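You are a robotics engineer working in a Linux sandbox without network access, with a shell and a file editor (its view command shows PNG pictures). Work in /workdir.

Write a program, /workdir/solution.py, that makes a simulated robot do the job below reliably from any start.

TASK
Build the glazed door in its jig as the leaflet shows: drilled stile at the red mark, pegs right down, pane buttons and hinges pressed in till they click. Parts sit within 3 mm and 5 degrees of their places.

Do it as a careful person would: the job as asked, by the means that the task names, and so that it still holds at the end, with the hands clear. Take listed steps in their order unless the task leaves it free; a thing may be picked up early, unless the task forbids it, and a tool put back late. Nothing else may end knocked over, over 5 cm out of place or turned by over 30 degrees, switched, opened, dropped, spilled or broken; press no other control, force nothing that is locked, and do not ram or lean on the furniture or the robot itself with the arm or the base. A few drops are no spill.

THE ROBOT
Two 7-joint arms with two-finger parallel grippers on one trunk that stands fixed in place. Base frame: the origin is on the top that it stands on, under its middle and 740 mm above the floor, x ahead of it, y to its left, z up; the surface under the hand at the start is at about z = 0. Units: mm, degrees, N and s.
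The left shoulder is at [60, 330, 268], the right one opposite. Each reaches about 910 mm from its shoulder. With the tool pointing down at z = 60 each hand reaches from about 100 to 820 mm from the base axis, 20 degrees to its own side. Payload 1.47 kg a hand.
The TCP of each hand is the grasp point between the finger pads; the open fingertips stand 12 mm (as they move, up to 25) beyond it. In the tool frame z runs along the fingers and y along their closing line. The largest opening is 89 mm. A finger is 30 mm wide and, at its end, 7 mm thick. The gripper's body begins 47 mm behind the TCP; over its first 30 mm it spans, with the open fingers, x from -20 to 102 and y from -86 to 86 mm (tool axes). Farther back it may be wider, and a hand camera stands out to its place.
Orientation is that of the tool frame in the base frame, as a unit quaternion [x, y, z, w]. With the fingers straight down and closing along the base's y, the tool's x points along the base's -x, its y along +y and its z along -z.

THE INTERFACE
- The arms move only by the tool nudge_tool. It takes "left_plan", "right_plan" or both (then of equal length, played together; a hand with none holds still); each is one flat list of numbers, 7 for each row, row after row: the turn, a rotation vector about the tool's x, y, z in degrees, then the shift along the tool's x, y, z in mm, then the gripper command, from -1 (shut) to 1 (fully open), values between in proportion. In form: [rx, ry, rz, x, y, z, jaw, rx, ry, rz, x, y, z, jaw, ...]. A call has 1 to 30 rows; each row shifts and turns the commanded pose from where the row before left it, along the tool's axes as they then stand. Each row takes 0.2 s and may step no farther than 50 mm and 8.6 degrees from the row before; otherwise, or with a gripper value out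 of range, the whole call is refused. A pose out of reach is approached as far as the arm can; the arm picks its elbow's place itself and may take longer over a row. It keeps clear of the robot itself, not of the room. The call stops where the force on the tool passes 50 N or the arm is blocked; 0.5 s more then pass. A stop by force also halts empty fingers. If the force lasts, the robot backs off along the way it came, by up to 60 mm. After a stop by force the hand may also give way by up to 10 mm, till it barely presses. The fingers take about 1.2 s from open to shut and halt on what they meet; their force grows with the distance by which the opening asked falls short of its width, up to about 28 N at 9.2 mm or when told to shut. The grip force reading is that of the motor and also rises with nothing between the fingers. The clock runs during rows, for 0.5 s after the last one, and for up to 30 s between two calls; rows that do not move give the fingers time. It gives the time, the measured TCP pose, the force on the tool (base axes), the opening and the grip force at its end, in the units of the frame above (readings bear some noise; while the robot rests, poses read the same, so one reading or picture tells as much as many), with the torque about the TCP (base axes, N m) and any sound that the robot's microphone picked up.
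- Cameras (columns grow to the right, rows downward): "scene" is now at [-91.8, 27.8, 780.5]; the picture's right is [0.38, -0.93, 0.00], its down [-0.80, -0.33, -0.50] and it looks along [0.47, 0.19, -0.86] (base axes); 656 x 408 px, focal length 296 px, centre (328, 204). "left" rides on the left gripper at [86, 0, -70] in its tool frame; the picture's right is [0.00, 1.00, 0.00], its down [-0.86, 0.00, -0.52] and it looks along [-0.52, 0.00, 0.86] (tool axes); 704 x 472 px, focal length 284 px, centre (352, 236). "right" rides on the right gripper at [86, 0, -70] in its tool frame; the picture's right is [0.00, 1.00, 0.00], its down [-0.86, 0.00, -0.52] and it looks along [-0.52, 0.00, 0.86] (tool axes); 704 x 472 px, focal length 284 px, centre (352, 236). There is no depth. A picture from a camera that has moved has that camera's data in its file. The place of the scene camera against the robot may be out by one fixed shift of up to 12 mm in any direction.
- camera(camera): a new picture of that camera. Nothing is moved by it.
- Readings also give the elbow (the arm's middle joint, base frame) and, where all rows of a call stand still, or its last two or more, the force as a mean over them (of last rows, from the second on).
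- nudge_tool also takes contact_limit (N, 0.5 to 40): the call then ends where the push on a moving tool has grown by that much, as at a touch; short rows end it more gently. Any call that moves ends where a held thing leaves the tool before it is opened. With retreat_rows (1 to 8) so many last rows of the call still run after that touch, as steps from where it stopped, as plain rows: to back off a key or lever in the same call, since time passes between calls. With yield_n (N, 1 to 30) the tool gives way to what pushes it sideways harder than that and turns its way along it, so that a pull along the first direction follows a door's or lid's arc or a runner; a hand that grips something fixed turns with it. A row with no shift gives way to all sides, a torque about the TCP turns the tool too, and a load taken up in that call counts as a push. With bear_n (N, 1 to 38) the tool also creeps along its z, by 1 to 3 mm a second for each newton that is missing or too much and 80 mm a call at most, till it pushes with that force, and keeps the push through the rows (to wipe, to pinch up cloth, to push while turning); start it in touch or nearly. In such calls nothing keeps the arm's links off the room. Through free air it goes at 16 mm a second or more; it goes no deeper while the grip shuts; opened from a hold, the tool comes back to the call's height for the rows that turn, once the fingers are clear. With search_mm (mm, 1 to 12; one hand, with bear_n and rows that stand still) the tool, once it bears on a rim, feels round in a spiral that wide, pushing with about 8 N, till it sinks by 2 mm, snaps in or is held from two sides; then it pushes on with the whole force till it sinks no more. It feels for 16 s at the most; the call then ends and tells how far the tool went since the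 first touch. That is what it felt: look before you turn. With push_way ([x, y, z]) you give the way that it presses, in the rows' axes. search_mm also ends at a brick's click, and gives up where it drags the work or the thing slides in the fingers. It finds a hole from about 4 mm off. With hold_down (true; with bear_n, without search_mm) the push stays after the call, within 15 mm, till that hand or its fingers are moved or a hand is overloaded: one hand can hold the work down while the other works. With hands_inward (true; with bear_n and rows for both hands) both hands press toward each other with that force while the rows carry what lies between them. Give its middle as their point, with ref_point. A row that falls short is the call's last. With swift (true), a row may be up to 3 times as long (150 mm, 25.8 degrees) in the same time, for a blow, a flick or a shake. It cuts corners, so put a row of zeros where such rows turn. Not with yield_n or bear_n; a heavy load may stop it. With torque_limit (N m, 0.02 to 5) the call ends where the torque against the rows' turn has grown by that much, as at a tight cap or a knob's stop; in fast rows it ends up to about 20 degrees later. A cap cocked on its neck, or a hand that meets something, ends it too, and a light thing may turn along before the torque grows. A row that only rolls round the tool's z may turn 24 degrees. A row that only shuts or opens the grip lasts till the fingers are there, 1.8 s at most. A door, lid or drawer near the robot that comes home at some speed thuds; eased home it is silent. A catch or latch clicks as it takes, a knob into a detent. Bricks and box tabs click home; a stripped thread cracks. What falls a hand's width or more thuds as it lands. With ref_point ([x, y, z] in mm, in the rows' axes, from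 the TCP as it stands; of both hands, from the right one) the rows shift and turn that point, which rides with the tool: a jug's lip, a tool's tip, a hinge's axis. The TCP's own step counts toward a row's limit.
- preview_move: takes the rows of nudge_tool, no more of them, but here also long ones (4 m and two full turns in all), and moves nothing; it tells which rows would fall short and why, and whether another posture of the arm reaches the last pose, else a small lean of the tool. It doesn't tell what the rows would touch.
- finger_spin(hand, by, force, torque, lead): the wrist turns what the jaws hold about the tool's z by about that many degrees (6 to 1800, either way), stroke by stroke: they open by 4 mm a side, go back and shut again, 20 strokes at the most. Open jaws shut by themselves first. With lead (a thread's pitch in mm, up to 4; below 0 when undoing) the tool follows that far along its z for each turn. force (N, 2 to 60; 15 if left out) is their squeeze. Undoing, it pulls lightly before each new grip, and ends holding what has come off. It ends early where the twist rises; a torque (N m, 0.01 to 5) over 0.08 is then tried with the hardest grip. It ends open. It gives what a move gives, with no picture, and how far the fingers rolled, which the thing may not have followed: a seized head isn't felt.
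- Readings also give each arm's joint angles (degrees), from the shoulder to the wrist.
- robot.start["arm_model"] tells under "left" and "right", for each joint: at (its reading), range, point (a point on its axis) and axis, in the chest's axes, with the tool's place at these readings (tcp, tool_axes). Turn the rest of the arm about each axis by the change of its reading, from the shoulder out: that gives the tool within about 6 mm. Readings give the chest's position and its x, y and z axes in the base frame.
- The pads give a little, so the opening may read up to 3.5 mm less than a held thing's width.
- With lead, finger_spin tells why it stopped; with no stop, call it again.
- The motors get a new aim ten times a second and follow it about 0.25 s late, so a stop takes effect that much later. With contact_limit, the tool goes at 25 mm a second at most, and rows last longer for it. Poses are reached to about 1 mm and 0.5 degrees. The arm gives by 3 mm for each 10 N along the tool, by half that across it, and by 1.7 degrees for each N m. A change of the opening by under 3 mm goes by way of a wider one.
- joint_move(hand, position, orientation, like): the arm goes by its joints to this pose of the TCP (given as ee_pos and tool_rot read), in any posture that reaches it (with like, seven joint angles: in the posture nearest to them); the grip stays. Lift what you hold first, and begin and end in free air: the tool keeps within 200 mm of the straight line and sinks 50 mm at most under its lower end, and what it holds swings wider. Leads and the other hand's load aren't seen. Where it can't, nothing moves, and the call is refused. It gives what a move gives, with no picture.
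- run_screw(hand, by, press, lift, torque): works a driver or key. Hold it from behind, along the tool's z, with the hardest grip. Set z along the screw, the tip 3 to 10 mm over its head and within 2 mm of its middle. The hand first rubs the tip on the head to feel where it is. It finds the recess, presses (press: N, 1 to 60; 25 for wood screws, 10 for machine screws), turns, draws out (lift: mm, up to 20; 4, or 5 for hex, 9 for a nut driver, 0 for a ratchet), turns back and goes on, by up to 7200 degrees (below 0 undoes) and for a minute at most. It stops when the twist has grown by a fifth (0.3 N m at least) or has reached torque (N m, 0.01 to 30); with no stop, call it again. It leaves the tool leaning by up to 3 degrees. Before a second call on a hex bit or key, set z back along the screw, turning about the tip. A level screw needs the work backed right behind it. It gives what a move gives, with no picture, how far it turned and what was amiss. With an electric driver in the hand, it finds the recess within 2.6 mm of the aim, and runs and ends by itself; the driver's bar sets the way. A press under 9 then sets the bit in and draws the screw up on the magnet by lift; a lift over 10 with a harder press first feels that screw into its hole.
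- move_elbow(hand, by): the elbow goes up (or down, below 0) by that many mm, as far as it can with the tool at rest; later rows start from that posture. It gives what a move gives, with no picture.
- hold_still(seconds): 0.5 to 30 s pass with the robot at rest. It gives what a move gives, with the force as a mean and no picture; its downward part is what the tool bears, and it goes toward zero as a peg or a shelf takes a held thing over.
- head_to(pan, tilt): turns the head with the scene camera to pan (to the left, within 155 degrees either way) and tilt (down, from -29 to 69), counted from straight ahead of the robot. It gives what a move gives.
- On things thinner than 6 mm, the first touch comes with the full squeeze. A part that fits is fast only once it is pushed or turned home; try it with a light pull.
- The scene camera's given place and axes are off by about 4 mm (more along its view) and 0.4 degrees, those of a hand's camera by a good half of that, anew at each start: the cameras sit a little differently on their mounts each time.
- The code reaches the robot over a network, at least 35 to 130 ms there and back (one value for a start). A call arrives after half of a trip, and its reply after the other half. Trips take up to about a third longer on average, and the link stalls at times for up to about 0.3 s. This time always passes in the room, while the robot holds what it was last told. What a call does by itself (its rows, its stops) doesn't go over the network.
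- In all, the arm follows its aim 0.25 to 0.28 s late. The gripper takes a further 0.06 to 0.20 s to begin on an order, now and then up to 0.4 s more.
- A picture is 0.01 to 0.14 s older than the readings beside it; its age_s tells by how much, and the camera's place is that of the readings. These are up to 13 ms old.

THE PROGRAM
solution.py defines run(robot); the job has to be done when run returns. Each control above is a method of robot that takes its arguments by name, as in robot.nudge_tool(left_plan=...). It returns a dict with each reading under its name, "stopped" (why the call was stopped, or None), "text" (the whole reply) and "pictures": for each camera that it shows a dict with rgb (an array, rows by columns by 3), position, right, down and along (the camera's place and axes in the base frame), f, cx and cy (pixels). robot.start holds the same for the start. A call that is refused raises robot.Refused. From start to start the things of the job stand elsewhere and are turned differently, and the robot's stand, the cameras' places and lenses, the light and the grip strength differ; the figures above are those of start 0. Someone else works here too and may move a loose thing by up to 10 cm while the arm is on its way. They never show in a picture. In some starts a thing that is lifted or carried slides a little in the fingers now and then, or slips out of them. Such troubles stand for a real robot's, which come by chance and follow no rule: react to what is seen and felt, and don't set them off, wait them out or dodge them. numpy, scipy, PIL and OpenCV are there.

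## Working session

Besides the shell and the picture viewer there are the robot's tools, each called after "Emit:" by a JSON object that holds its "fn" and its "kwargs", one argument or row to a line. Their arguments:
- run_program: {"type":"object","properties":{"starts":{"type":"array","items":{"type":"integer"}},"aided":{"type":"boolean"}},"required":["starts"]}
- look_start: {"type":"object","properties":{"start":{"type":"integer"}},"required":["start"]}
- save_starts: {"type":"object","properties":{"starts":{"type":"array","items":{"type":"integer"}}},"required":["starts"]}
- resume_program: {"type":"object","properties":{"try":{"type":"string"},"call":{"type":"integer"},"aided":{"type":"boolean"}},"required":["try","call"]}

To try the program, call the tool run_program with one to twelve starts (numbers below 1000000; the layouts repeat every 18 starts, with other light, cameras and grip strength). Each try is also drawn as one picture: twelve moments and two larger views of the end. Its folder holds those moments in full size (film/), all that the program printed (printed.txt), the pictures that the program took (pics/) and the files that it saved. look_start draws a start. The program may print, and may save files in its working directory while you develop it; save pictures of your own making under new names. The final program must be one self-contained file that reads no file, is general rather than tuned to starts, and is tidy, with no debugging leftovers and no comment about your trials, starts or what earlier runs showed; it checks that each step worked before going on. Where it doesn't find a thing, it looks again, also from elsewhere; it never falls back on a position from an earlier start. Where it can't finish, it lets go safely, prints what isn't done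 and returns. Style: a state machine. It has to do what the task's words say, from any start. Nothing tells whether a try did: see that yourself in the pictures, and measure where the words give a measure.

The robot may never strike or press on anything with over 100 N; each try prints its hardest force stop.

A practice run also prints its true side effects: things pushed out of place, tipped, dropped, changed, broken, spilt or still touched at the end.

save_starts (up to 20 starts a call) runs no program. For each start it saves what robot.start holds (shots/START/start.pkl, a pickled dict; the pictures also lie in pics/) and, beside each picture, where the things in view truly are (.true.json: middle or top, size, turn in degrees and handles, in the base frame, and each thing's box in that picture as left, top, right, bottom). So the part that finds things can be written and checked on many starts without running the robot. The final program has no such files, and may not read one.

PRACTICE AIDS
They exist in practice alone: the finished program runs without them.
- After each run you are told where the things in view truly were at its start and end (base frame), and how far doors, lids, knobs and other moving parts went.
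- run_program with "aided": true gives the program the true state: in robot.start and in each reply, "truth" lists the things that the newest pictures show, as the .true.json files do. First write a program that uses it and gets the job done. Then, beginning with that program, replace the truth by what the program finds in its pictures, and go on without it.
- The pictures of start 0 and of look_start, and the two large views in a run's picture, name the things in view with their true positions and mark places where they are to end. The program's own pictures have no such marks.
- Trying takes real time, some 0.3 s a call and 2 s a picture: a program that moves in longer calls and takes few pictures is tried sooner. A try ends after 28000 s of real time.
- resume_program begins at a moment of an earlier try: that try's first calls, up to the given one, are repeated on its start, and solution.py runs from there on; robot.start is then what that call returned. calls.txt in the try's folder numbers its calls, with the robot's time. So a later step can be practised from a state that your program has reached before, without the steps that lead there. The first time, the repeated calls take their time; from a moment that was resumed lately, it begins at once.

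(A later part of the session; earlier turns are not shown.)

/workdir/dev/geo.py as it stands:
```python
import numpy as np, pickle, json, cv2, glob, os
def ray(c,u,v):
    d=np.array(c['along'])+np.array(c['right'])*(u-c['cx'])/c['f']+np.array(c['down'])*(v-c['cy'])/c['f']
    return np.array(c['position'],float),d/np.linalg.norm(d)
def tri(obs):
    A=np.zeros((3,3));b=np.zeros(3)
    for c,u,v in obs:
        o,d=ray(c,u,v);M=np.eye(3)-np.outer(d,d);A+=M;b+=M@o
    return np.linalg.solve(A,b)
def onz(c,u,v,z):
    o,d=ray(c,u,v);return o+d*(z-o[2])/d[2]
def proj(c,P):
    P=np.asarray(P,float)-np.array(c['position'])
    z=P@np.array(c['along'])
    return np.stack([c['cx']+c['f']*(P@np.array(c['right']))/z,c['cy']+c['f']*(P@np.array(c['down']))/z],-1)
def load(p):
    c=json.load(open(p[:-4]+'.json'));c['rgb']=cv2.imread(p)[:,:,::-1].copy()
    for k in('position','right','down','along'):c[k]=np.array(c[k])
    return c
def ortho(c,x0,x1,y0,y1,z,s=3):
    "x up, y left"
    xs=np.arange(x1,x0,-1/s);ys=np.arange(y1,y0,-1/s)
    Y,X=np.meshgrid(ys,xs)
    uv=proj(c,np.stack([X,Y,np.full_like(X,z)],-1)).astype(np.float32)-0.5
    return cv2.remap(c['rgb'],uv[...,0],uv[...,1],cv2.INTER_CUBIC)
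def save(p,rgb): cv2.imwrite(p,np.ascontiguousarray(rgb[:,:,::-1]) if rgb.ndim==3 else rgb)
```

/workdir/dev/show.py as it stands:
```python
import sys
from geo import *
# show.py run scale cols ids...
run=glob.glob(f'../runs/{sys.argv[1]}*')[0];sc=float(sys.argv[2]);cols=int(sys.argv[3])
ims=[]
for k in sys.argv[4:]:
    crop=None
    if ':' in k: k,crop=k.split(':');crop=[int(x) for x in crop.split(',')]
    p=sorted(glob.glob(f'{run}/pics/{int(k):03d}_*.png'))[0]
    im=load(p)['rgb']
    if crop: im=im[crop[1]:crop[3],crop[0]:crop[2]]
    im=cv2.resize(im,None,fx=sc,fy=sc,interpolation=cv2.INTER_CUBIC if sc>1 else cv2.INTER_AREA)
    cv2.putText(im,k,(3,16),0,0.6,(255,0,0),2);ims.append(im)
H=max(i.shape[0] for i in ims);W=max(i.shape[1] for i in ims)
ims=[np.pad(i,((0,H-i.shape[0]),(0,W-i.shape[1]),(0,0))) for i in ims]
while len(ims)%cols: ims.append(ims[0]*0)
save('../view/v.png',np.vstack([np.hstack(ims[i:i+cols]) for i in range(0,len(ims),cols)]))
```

```bash
cd /workdir; cut -c1-200 runs/004_start0/printed.txt | awk '!/cam in tool/ || n++<4'; ls runs/004_start0/pics | grep png | tr '\n' ' '
```

```text
right t 5.0 real 3.9 jm [ 300 -380  300] err [-0.3 -0.5  0. ] [-0.   -0.16 -0.16] q [ -9. -47.  -2. 143.  -1.  84.  80.] dq 1.9 fk [-0.1 -0.   0.6] None
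left t 6.9 real 1.6 jm [372.8 110.  179.1] err [ 0.1  0.5 -0.2] [ 0.21  0.06 -0.14] q [  11.   -3.   19.  127.    9.   69. -154.] dq 1.7 fk [-0.3 -0.2 -0.4] None
  cam in tool [ 86.98  -0.13 -70.01] [-0.518  -0.0009  0.8553] [0.0007 1.     0.0015] ['stopped', 'text', 'taken', 'truth', 'pictures']
left t 9.3 real 1.6 jm [330.  152.8 179.1] err [-0.7  0.3 -0.1] [-0.03  0.08 -0.01] q [ 28. -31.  -2. 156.  16.  49. -74.] dq 0.4 fk [ 0.2 -0.1  0.5] None
  cam in tool [ 85.93   1.01 -70.52] [-0.5174  0.0002  0.8558] [ 0.0001  1.     -0.0001] ['stopped', 'text', 'taken', 'truth', 'pictures']
left t 14.3 real 3.0 jm [330.   67.2 179.1] err [-0.3  0.2 -0.2] [-0.21  0.   -0.  ] q [ 40.  -6.   9. 130. -10.  67. 144.] dq 5.3 fk [-0.1  0.1 -0.1] None
  cam in tool [ 85.66  -1.1  -70.57] [-0.5163 -0.001   0.8564] [0.0001 1.     0.0013] ['stopped', 'text', 'taken', 'truth', 'pictures']
left t 17.4 real 2.4 jm [289.8 124.6 179.1] err [0.2 0.1 0. ] [-0.04  0.08  0.14] q [ 41. -41.   4. 164.  -5.  43.  28.] dq 0.1 fk [-0.2 -0.3  0. ] None
  cam in tool [ 84.25   0.55 -70.56] [-0.5169 -0.0015  0.8561] [-0.0023  0.9999  0.0004] ['stopped', 'text', 'taken', 'truth', 'pictures']
left t 19.4 real 1.3 jm [317.3  97.3 128. ] err [0.5 0.2 0.1] [-0.21 -0.09  0.18] q [ 38. -15.   4. 150.   1.  45.  86.] dq 2.3 fk [0.4 0.2 0. ] None
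left t 23.9 real 4.0 jm [349.9 129.9  99.8] err [ 0.1 -0.2  0.2] [ 0.17  0.19 -0.08] q [  27.  -10.    8.  151.    2.   39. -102.] dq 3.7 fk [-0.3 -0.4  0.1] None
left t 30.0 real 5.1 jm [349.9  90.1  99.8] err [-0.2  0.1  0. ] [ 0.15  0.06 -0.18] q [  4.  -7.  36. 146.   6.  39. 170.] dq 5.3 fk [ 0.3  0.1 -0. ] None
left t 31.4 real 1.0 jm [267.5 199.7  81. ] err [-0.3  0.1 -0.1] [0.  0.  0.1] q [ 32. -31.   0. 172.   0.  39. 152.] dq 1.7 fk [-0.3  0.4 -0.5] None
left t 36.8 real 4.1 jm [261.1 249.2  86. ] err [-0.1  0.   0.3] [-0.18 -0.04 -0.04] q [ 25. -42.   6. 177.  -8.  45. -84.] dq 1.4 fk [ 0.1 -0.2 -0.2] None
left t 40.3 real 4.8 jm [490. 496. 134.] err [-0.1  0.6  0.2] [-0.03  0.1   0.15] q [-29.  10.   2. 121.  15.  57.  54.] dq 3.4 fk [ 0.2 -0.2  0.2] None
left t 43.9 real 3.4 jm [490. 504. 134.] err [ 0.4  0.  -0.2] [-0.14  0.13 -0.39] q [-11.   4.  -6. 131. -21.  43. -92.] dq 4.1 fk [ 0.1 -0.1 -0.2] None
left t 46.5 real 2.3 jm [478.6 495.8 133.3] err [-0.3  0.1 -0.1] [0.03 0.03 0.23] q [-17.  10.  -4. 119.   1.  61.  -2.] dq 3.3 fk [-0.2  0.3 -0.2] None
left t 49.2 real 3.1 jm [486.4 502.1 134. ] err [-0.5 -0.  -0.1] [ 0.07 -0.17  0.01] q [-91.   0.  64. 137.  29.  35. 100.] dq 11.4 fk [ 0.2 -0.7 -0.1] None
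left t 51.7 real 1.9 jm [406.5 530.4 124.7] err [ 0.1  0.1 -0.2] [ 0.25  0.16 -0.11] q [-18.  -9. -26. 153.  73.  38.  54.] dq 0.3 fk [0.3 0.1 0.4] None
left t 54.5 real 2.1 jm [427.2 437.2 124.7] err [-0.1 -0.4 -0.4] [ 0.05 -0.17 -0.07] q [ 46.   4. -28. 160.  79. -38. 158.] dq 1.7 fk [-0.1  0.1  0. ] None
left t 61.0 real 4.7 jm [230.  572.2 103.3] err [-0.3  0.2  0.7] [-0.1  -0.18  0.23] q [ -54.  -28.    2.  168.  -10.   32. -134.] dq 3.3 fk [ 0.1  0.1 -0. ] None
left t 65.0 real 2.6 jm [230.  547.8 103.3] err [-0.1  0.3 -0.6] [-0.06  0.18  0.23] q [-48. -20.  -8. 158.   4.  50.  32.] dq 1.8 fk [-0.1 -0.5 -0.3] None
left t 66.7 real 1.2 jm [219.5 553.9 103.3] err [0.5 0.4 0.5] [-0.09  0.06 -0.22] q [-50. -19.  -2. 157.  -6.  51. -18.] dq 1.9 fk [-0.   0.5  0.2] None
left t 68.8 real 1.4 jm [320.  372.2 103.3] err [-0.3 -0.6  0.1] [ 0.47 -0.08 -0.01] q [ -6. -31.   3. 168. -12.  43. -84.] dq 1.2 fk [ 0.4 -0.1  0.3] None
left t 72.6 real 2.8 jm [320.  347.8 103.3] err [-0.6 -0.2 -0.1] [ 0.18 -0.06  0.25] q [ -6. -30.  -5. 167.  11.  45.  72.] dq 1.0 fk [-0.   0.2 -0.2] None
left t 74.4 real 1.6 jm [309.5 353.9 103.3] err [ 0.  -0.2 -0.2] [0.04 0.11 0.02] q [ -5. -25.  -3. 162.   3.  52.  20.] dq 0.2 fk [0.2 0.2 0.2] None
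left t 77.3 real 2.9 jm [475.  15.  86.] err [-0.3 -0.1 -0.2] [-0.    0.16 -0.08] q [ 35.  20.   2. 116.  -1.  44. 128.] dq 0.2 fk [ 0.2  0.  -0.7] None
left t 78.9 real 1.0 jm [490.7  34.3  91. ] err [-0.3 -0.2 -0.2] [-0.   -0.05  0.27] q [ 28.  15.   6. 125.   1.  30. 168.] dq 1.1 fk [ 0.  -0.8  0.5] None
left t 81.6 real 1.8 jm [300 420 300] err [0.1 0.  0. ] [ 0.16 -0.16  0.08] q [-16. -45.  -3. 142.  -2.  83.  72.] dq 0.5 fk [-0.   0.2  0.1] None
right t 86.5 real 3.4 jm [372.8 110.  179.1] err [-0.1 -0.2 -0.4] [-0.21  0.17  0.14] q [  48.   23.    2.   94.   11.   73. -134.] dq 2.8 fk [0.2 0.1 0.5] None
right t 92.9 real 4.6 jm [330.  152.8 179.1] err [ 0.  -0.1 -0.5] [ 0.05  0.16 -0.02] q [ 62.  30.   2.  83.  -8.  81. 156.] dq 2.2 fk [ 0.2 -0.2 -0.3] None
right t 97.7 real 3.6 jm [330.   67.2 179.1] err [0.  0.2 0.2] [ 0.11  0.18 -0.14] q [ 35.  -2.  17. 132.  15.  39. -48.] dq 2.2 fk [-0.  -0.3 -0.3] None
right t 101.3 real 2.8 jm [289.8 124.6 179.1] err [-0.3  0.3 -0.1] [-0.06  0.08  0.25] q [ 62.  10.   8. 114. -20.  58. 100.] dq 1.8 fk [-0.1  0.2  0.3] None
right t 103.8 real 2.0 jm [317.3  97.3 128. ] err [0.  0.1 0. ] [-0.3   0.12  0.03] q [ 59.  12.   0. 119.  -0.  49.  14.] dq 2.7 fk [ 0.5 -0.6  0.2] None
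right t 106.7 real 2.5 jm [315.9 134.4  99.8] err [-0.  -0.2 -0.6] [-0.2   0.11 -0.26] q [ 59.  20.   3. 113.  -1.  47. 122.] dq 0.4 fk [-0.4 -0.2 -0.4] None
right t 111.4 real 3.2 jm [349.9  90.1  99.8] err [0.2 0.  0. ] [0.26 0.02 0.08] q [ 50.  17.   5. 118.  -2.  45. -78.] dq 1.3 fk [0.5 0.2 0.3] None
right t 116.4 real 4.1 jm [475.  55.  86.] err [-0.1  0.   0.3] [0.24 0.08 0.16] q [ 40.  28.   3. 104.  -2.  48. 134.] dq 1.0 fk [0.2 0.4 0.2] None
right t 117.7 real 1.7 jm [478.6  27.8  93.7] err [-0.3 -0.1  0.6] [ 0.06  0.13 -0.27] q [ 31.  17.   9. 126.  18.  20. 138.] dq 0.3 fk [0.1 0.6 0.8] None
right t 119.6 real 1.9 jm [ 500.  -174.2  104. ] err [ 0.  -0.7 -0.3] [-0.21 -0.04 -0.25] q [  7.   8.   6. 131.  30.  40.  80.] dq 1.2 fk [-0.5  0.2 -0.1] None
right t 124.7 real 3.2 jm [ 495.8 -170.   104. ] err [ 0.  -0.2 -0.6] [-0.25 -0.15  0.07] q [  29.    2.   -9.  144.  -24.   16. -138.] dq 12.6 fk [0.1 0.1 0.5] None
right t 129.2 real 3.1 jm [ 300.  -228.4   99.7] err [-0.2  0.3 -0.3] [-0.13 -0.05  0.15] q [  7. -29.  -8. 171.  44.  47.  56.] dq 2.4 fk [ 0.2 -0.1  0.3] None
right t 131.9 real 1.9 jm [ 300.  -195.8  104. ] err [0.4 0.5 0.3] [-0.12  0.11  0.15] q [ 31. -16.   9. 155. -16.  55. -40.] dq 1.6 fk [-0.3  0.1 -0.1] None
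right t 135.7 real 2.5 jm [ 330 -200  150] err [ 0.1 -0.3  0.2] [-0.08 -0.08 -0.16] q [ 22. -28.   4. 157.   2.  51. 114.] dq 0.9 fk [-0.2 -0.  -0.1] None
grip 0.5 136.8 66.7 0.1 [-0.3, -0.1, -0.1] [ 330.  -200.3  150.1]
grip 0 138.0 44.7 0.0 [1.0, 0.5, 0.4] [ 330.  -200.3  150.1]
grip -0.5 139.2 21.9 0.2 [0.1, -1.1, -0.3] [ 330.  -200.3  150.1]
grip -0.8 140.5 8.0 0.1 [0.4, 0.3, -0.4] [ 330.  -200.3  150.1]
grip -1 141.7 0.0 22.8 [0.2, 0.7, 0.4] [ 330.  -200.3  150.1]
grip 1 143.7 88.8 0.1 [-0.3, 0.8, 0.8] [ 330.  -200.2  150. ]
right t 144.5 go [ 330.  -200.2  150. ] err [ 0.  -0.1  0. ] [0. 0. 0.] F [0.0, -0.9, -0.1] w 88.8 [21.4, -28.3, 4.4, 157.0, 2.5, 51.2, 113.9] None []
[ 330.  -200.3  150. ]
right t 145.2 go [ 330.  -200.3  150. ] err [0. 0. 0.] [0. 0. 0.] F [0.1, 0.4, -0.2] w 88.8 [21.4, -28.3, 4.4, 157.0, 2.5, 51.2, 113.9] None []
[ 330.  -200.3  150. ]
right t 146.0 go [ 330.  -200.3  150. ] err [0. 0. 0.] [0. 0. 0.] F [1.1, 0.2, 0.3] w 88.8 [21.4, -28.3, 4.4, 157.0, 2.5, 51.2, 113.9] None []
[ 330.  -200.3  150. ]
right t 146.7 go [ 330.  -200.3  150. ] err [0. 0. 0.] [0. 0. 0.] F [0.3, 0.2, -0.2] w 88.8 [21.4, -28.3, 4.4, 157.0, 2.5, 51.2, 113.9] None []
[ 330.  -200.3  150. ]
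[ 330.  -200.3  150. ] [-0.706, 0.708, -0.001, 0.0] 147.5
[ 330.  -200.3  150. ] [-0.706, 0.708, -0.001, 0.0] 148.2
[ 330.  -200.3  150. ] [-0.706, 0.708, -0.001, 0.0] 149.0
[ 330.4 -201.4  149.9] [-0.706, 0.708, -0.001, 0.0] 149.8
[ 330.4 -201.3  149.9] [-0.706, 0.708, -0.001, 0.0] 150.5
[ 330.4 -201.3  149.9] [-0.706, 0.708, -0.001, 0.0] 151.3
[{'name': 'pane button', 'centre': [490.0, 89.0, 17.0], 'size': [24.0, 24.0, 22.0], 'yaw': -90.0, 'tilt': 0, 'foot_top_z': [6.0, 28.0]}, {'name': 'pane button', 'centre': [467.0, 48.0, 10.0], 'size': 
000_left.png 000_right.png 000_scene.png 004_left.png 006_left.png 009_left.png 011_left.png 014_left.png 016_left.png 019_left.png 021_left.png 024_left.png 026_left.png 029_left.png 031_left.png 034_left.png 036_left.png 039_left.png 042_left.png 044_left.png 047_left.png 049_left.png 052_left.png 054_left.png 056_left.png 059_left.png 063_right.png 066_right.png 068_right.png 071_right.png 073_right.png 076_right.png 078_right.png 081_right.png 083_right.png 085_right.png 088_right.png 090_right.png 093_right.png 096_right.png 098_right.png 101_right.png 103_right.png 105_right.png 107_right.png 119_right.png 
```

```bash
cd /workdir/dev; cat > c0.py <<'E'
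from geo import *
import re
from scipy.spatial.transform import Rotation as Rot
np.set_printoptions(suppress=True,precision=2,linewidth=200)
L=open('../runs/004_start0/printed.txt').read().split('\n')
ps=sorted(glob.glob('../runs/004_start0/pics/*.png'))[3:]
i=0
C=np.array([[0,1,0],[-0.856,0,-0.517],[-0.517,0,0.856]])
for l in L:
    if 'cam in tool' in l:
        v=np.array([float(x) for x in re.findall(r'\[(.*?)\]',l)[0].split()])
        c=load(ps[i]);i+=1
        R=np.stack([c['right'],c['down'],c['along']],1)@C
        print(ps[i-1][-13:],R@(v-[86,0,-70]),c['position'])
print(open('../runs/004_start0/pics/000_left.json').read(),open('../runs/003_start0/pics/000_left.json').read())
E
python3 c0.py; python3 show.py 004 1 2 26 29 31 34 36 39
```

```text
/004_left.png [-0.94 -0.13  0.26] [307.1 110.2 269.1]
/006_left.png [-1.01  0.2   0.49] [328.4  88.4 269.4]
/009_left.png [-1.1  -0.48  0.47] [328.6 132.2 269. ]
/011_left.png [-1.91  0.11  0.09] [349.3 102.8 269. ]
/014_left.png [-1.12 -0.06  0.33] [377.2 158.7 198.3]
/016_left.png [-0.94  0.44  0.67] [288.4  69.2 170.7]
/019_left.png [-0.45 -0.41  0.58] [288.7 150.6 170.6]
/021_left.png [-0.67  0.4   0.  ] [223.4 274.6 150.9]
/024_left.png [-0.88 -0.13  0.27] [211.6 165.4 140.8]
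/026_left.png [-1.02 -0.31  0.71] [488.7 597.5 180.2]
/029_left.png [-0.82  0.18  0.4 ] [489.  403.1 179.8]
/031_left.png [-1.2  -0.16  0.72] [568.  529.2 187.9]
/034_left.png [-0.57 -0.32  0.85] [394.5 554.1 170.9]
/036_left.png [-1.19  0.12  0.95] [301.8 568.6 114.6]
/039_left.png [-0.94  0.08  0.71] [348.1 359.  113.4]
/042_left.png [-1.01  0.15  0.23] [228.9 475.8 158.4]
/044_left.png [-0.79 -0.41  0.69] [228.9 644.6 157.3]
/047_left.png [-1.52  0.12  0.57] [302.6 602.6 158.2]
/049_left.png [-0.81  0.38  0.89] [318.8 274.7 157.5]
/052_left.png [-0.52 -0.18  0.39] [318.4 444.1 157.9]
/054_left.png [-1.36 -0.32  0.52] [392.1 401.8 157.5]
/056_left.png [-0.02 -0.8   0.6 ] [475.  100.1 156.4]
/059_left.png [-0.55 -0.47  0.47] [421.  101.8 145.2]
063_right.png [ 0.18 -0.27 -0.37] [308.2 109.7 268.4]
066_right.png [ 0.07 -0.37 -0.42] [330.3  87.3 268. ]
068_right.png [ 0.06 -0.87 -0.1 ] [330.5 131.3 269.2]
071_right.png [-0.36 -0.34 -0.31] [350.4 102.7 268.5]
073_right.png [-0.13 -0.7  -0.15] [378.1 157.9 197.4]
076_right.png [-0.4   0.42  0.23] [358.3  60.2 169.6]
078_right.png [ 0.28 -0.52  0.11] [289.5 150.  170.2]
081_right.png [ 0.06  0.4  -0.14] [475.3 -30.9 155.8]
083_right.png [ 0.24 -0.33 -0.07] [433.9 -67.4 130.6]
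085_right.png [ 0.19 -0.28  0.15] [ 499.7 -279.8  140.6]
088_right.png [ 0.06 -0.42  0.4 ] [ 391.  -170.6  139.9]
090_right.png [-0.19 -0.32 -0.16] [ 299.9 -339.   107.5]
093_right.png [ 0.   -0.83 -0.04] [300.2 -91.3 140.4]
{"position": [290.6, 268.0, 386.0], "right": [-0.0015, 1.0, 0.0002], "down": [0.8564, 0.0012, 0.5162], "along": [0.5162, 0.001, -0.8564], "f": 284.5, "cx": 352.0, "cy": 236.0, "age_s": 0.091} {"position": [290.6, 268.0, 386.0], "right": [-0.0015, 1.0, 0.0002], "down": [0.8564, 0.0012, 0.5162], "along": [0.5162, 0.001, -0.8564], "f": 284.5, "cx": 352.0, "cy": 236.0, "age_s": 0.091}
```

View /workdir/view/v.png

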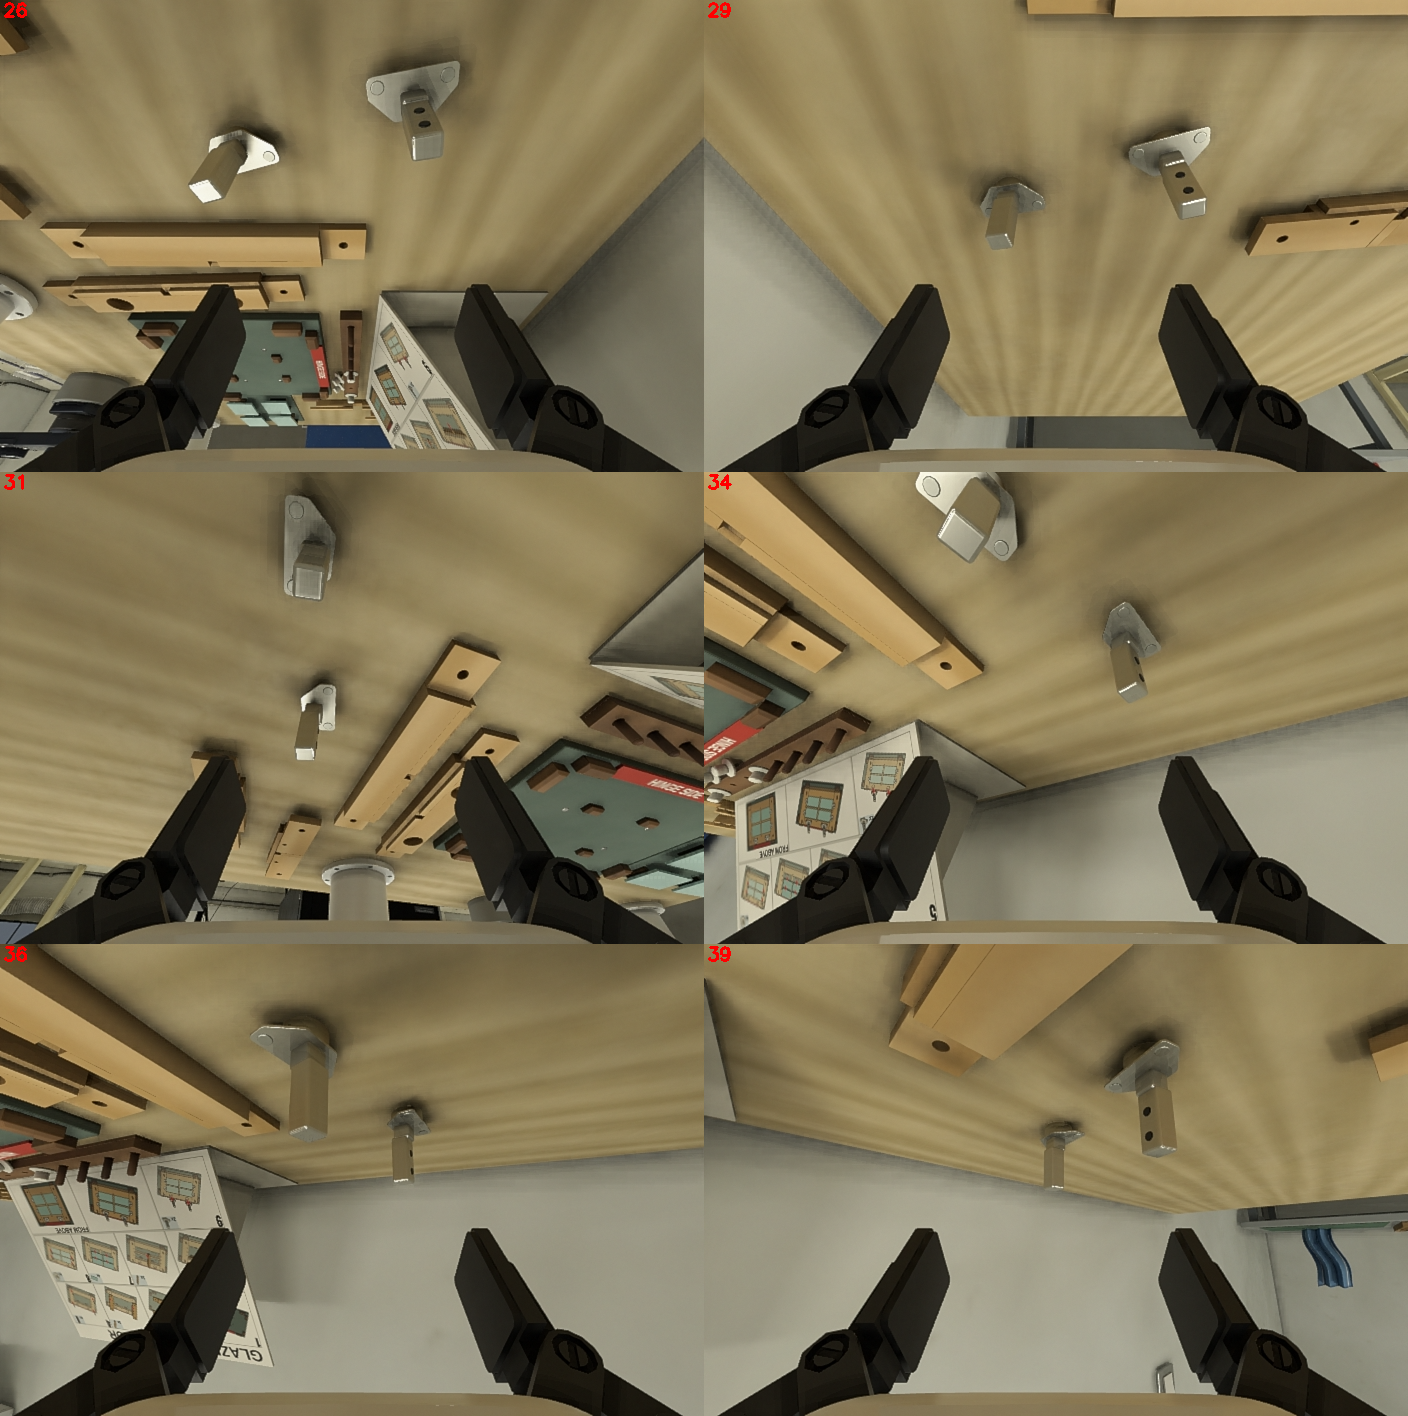

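```bash
cd /workdir/dev; python3 show.py 004 2 2 21:150,0,550,290 24:150,0,550,290 44:130,60,560,260 42:130,60,560,260 52:80,60,560,260 56:150,60,560,290 85:100,20,560,260 90:130,20,560,290
```

```text
(no output)
```

View /workdir/view/v.png

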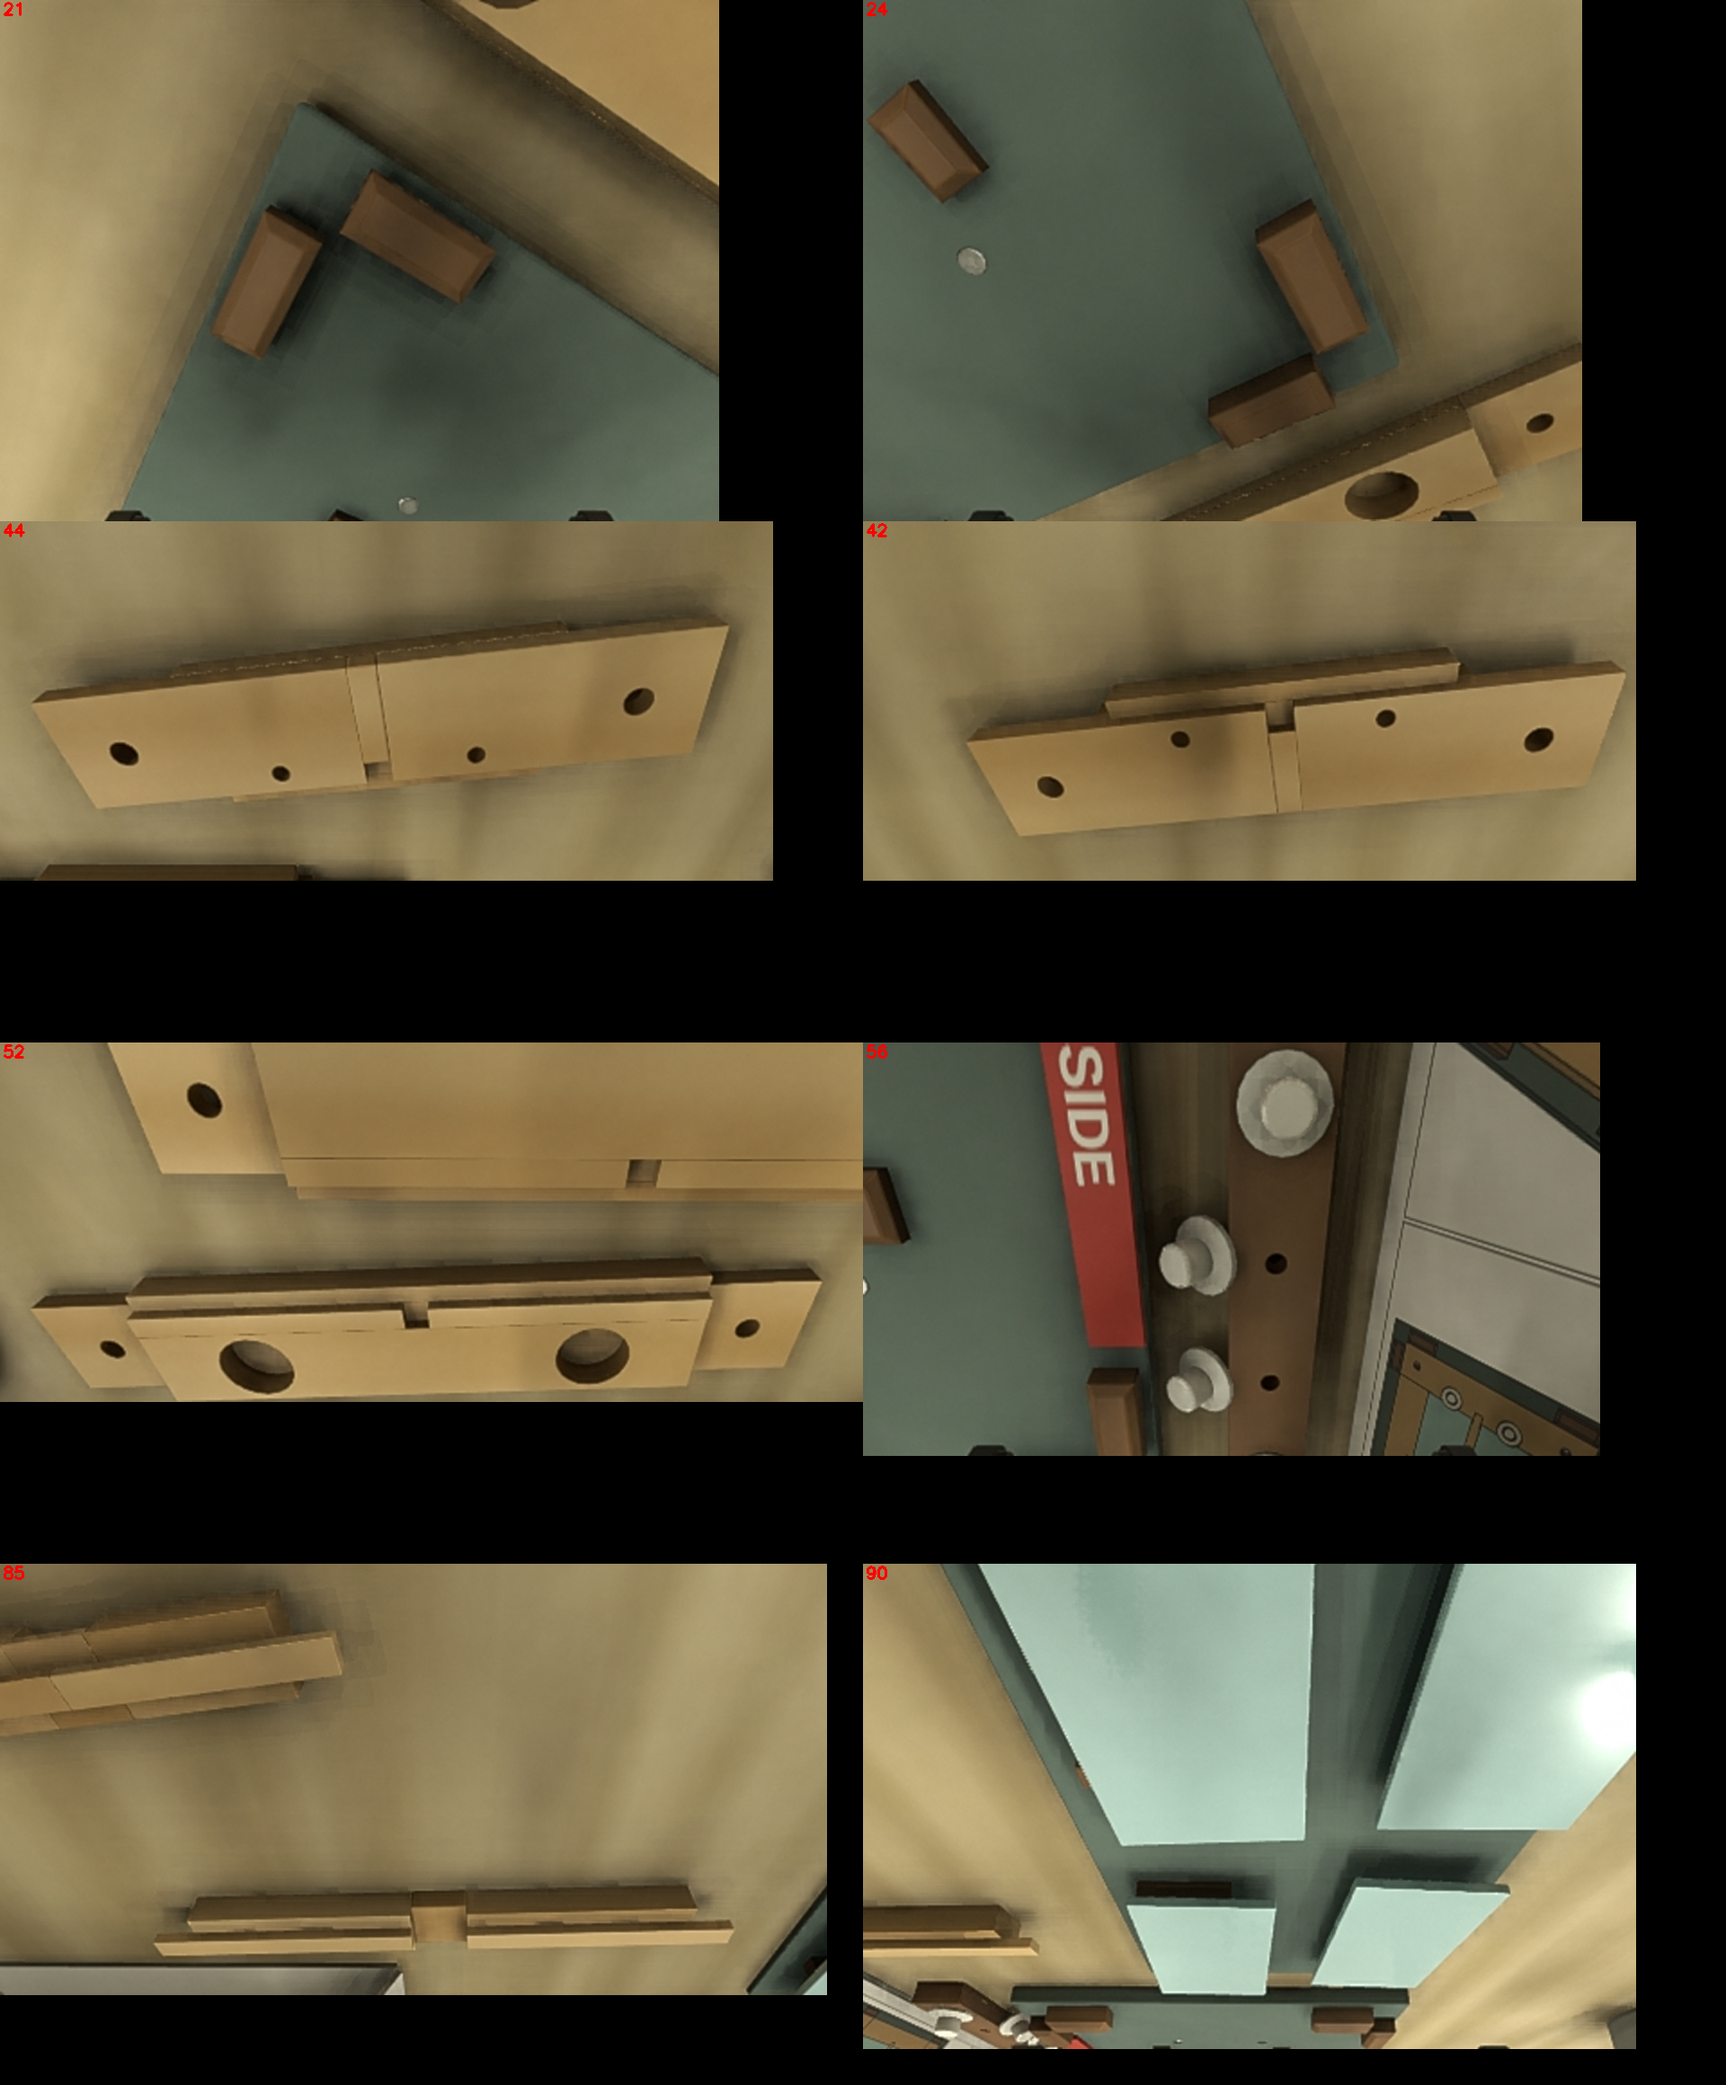

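```bash
cd /workdir/dev; python3 show.py 004 1 2 96:0,230,704,472 98:0,230,704,472 101:0,230,704,472 103:0,230,704,472 105:0,230,704,472 107:0,230,704,472; python3 -c "
import cv2,numpy as np
im=cv2.imread('../view/v.png');cv2.imwrite('../view/v.png',(255*(im/255.)**0.6).astype('uint8'))
import pickle
for s in range(18):
    d=pickle.load(open(f'../shots/{s}/start.pkl','rb'))['pictures']
    o=[]
    for h in('left','right'):
        g=d[h]['rgb'].max(2)<55
        n,l=cv2.connectedComponents(cv2.morphologyEx(g.astype('uint8'),cv2.MORPH_OPEN,np.ones((7,7))))
        for u in(200,500):
            m=l==l[360,u];m[380:]=0;ys,xs=np.nonzero(m);o.append((int(ys.min()),int(xs.max() if u==200 else xs.min())))
    print(s,o)
"
```

```text
0 [(285, 244), (285, 455), (288, 245), (289, 456)]
1 [(283, 246), (283, 462), (284, 246), (283, 460)]
2 [(282, 245), (282, 458), (289, 242), (289, 457)]
3 [(284, 235), (287, 470), (289, 232), (290, 457)]
4 [(288, 247), (288, 462), (282, 251), (282, 457)]
5 [(284, 236), (284, 462), (294, 224), (298, 475)]
6 [(285, 247), (288, 471), (279, 246), (279, 459)]
7 [(286, 243), (286, 457), (288, 247), (288, 458)]
8 [(285, 240), (285, 459), (286, 243), (287, 465)]
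9 [(281, 241), (281, 465), (287, 245), (288, 461)]
10 [(285, 241), (285, 459), (287, 236), (287, 460)]
11 [(286, 249), (287, 460), (281, 246), (280, 453)]
12 [(279, 246), (279, 460), (288, 238), (288, 458)]
13 [(289, 243), (289, 457), (289, 240), (288, 459)]
14 [(285, 238), (286, 454), (287, 245), (286, 456)]
15 [(294, 242), (294, 468), (293, 242), (293, 465)]
16 [(283, 242), (283, 463), (0, 703), (0, 0)]
17 [(291, 240), (290, 476), (285, 248), (286, 455)]
```

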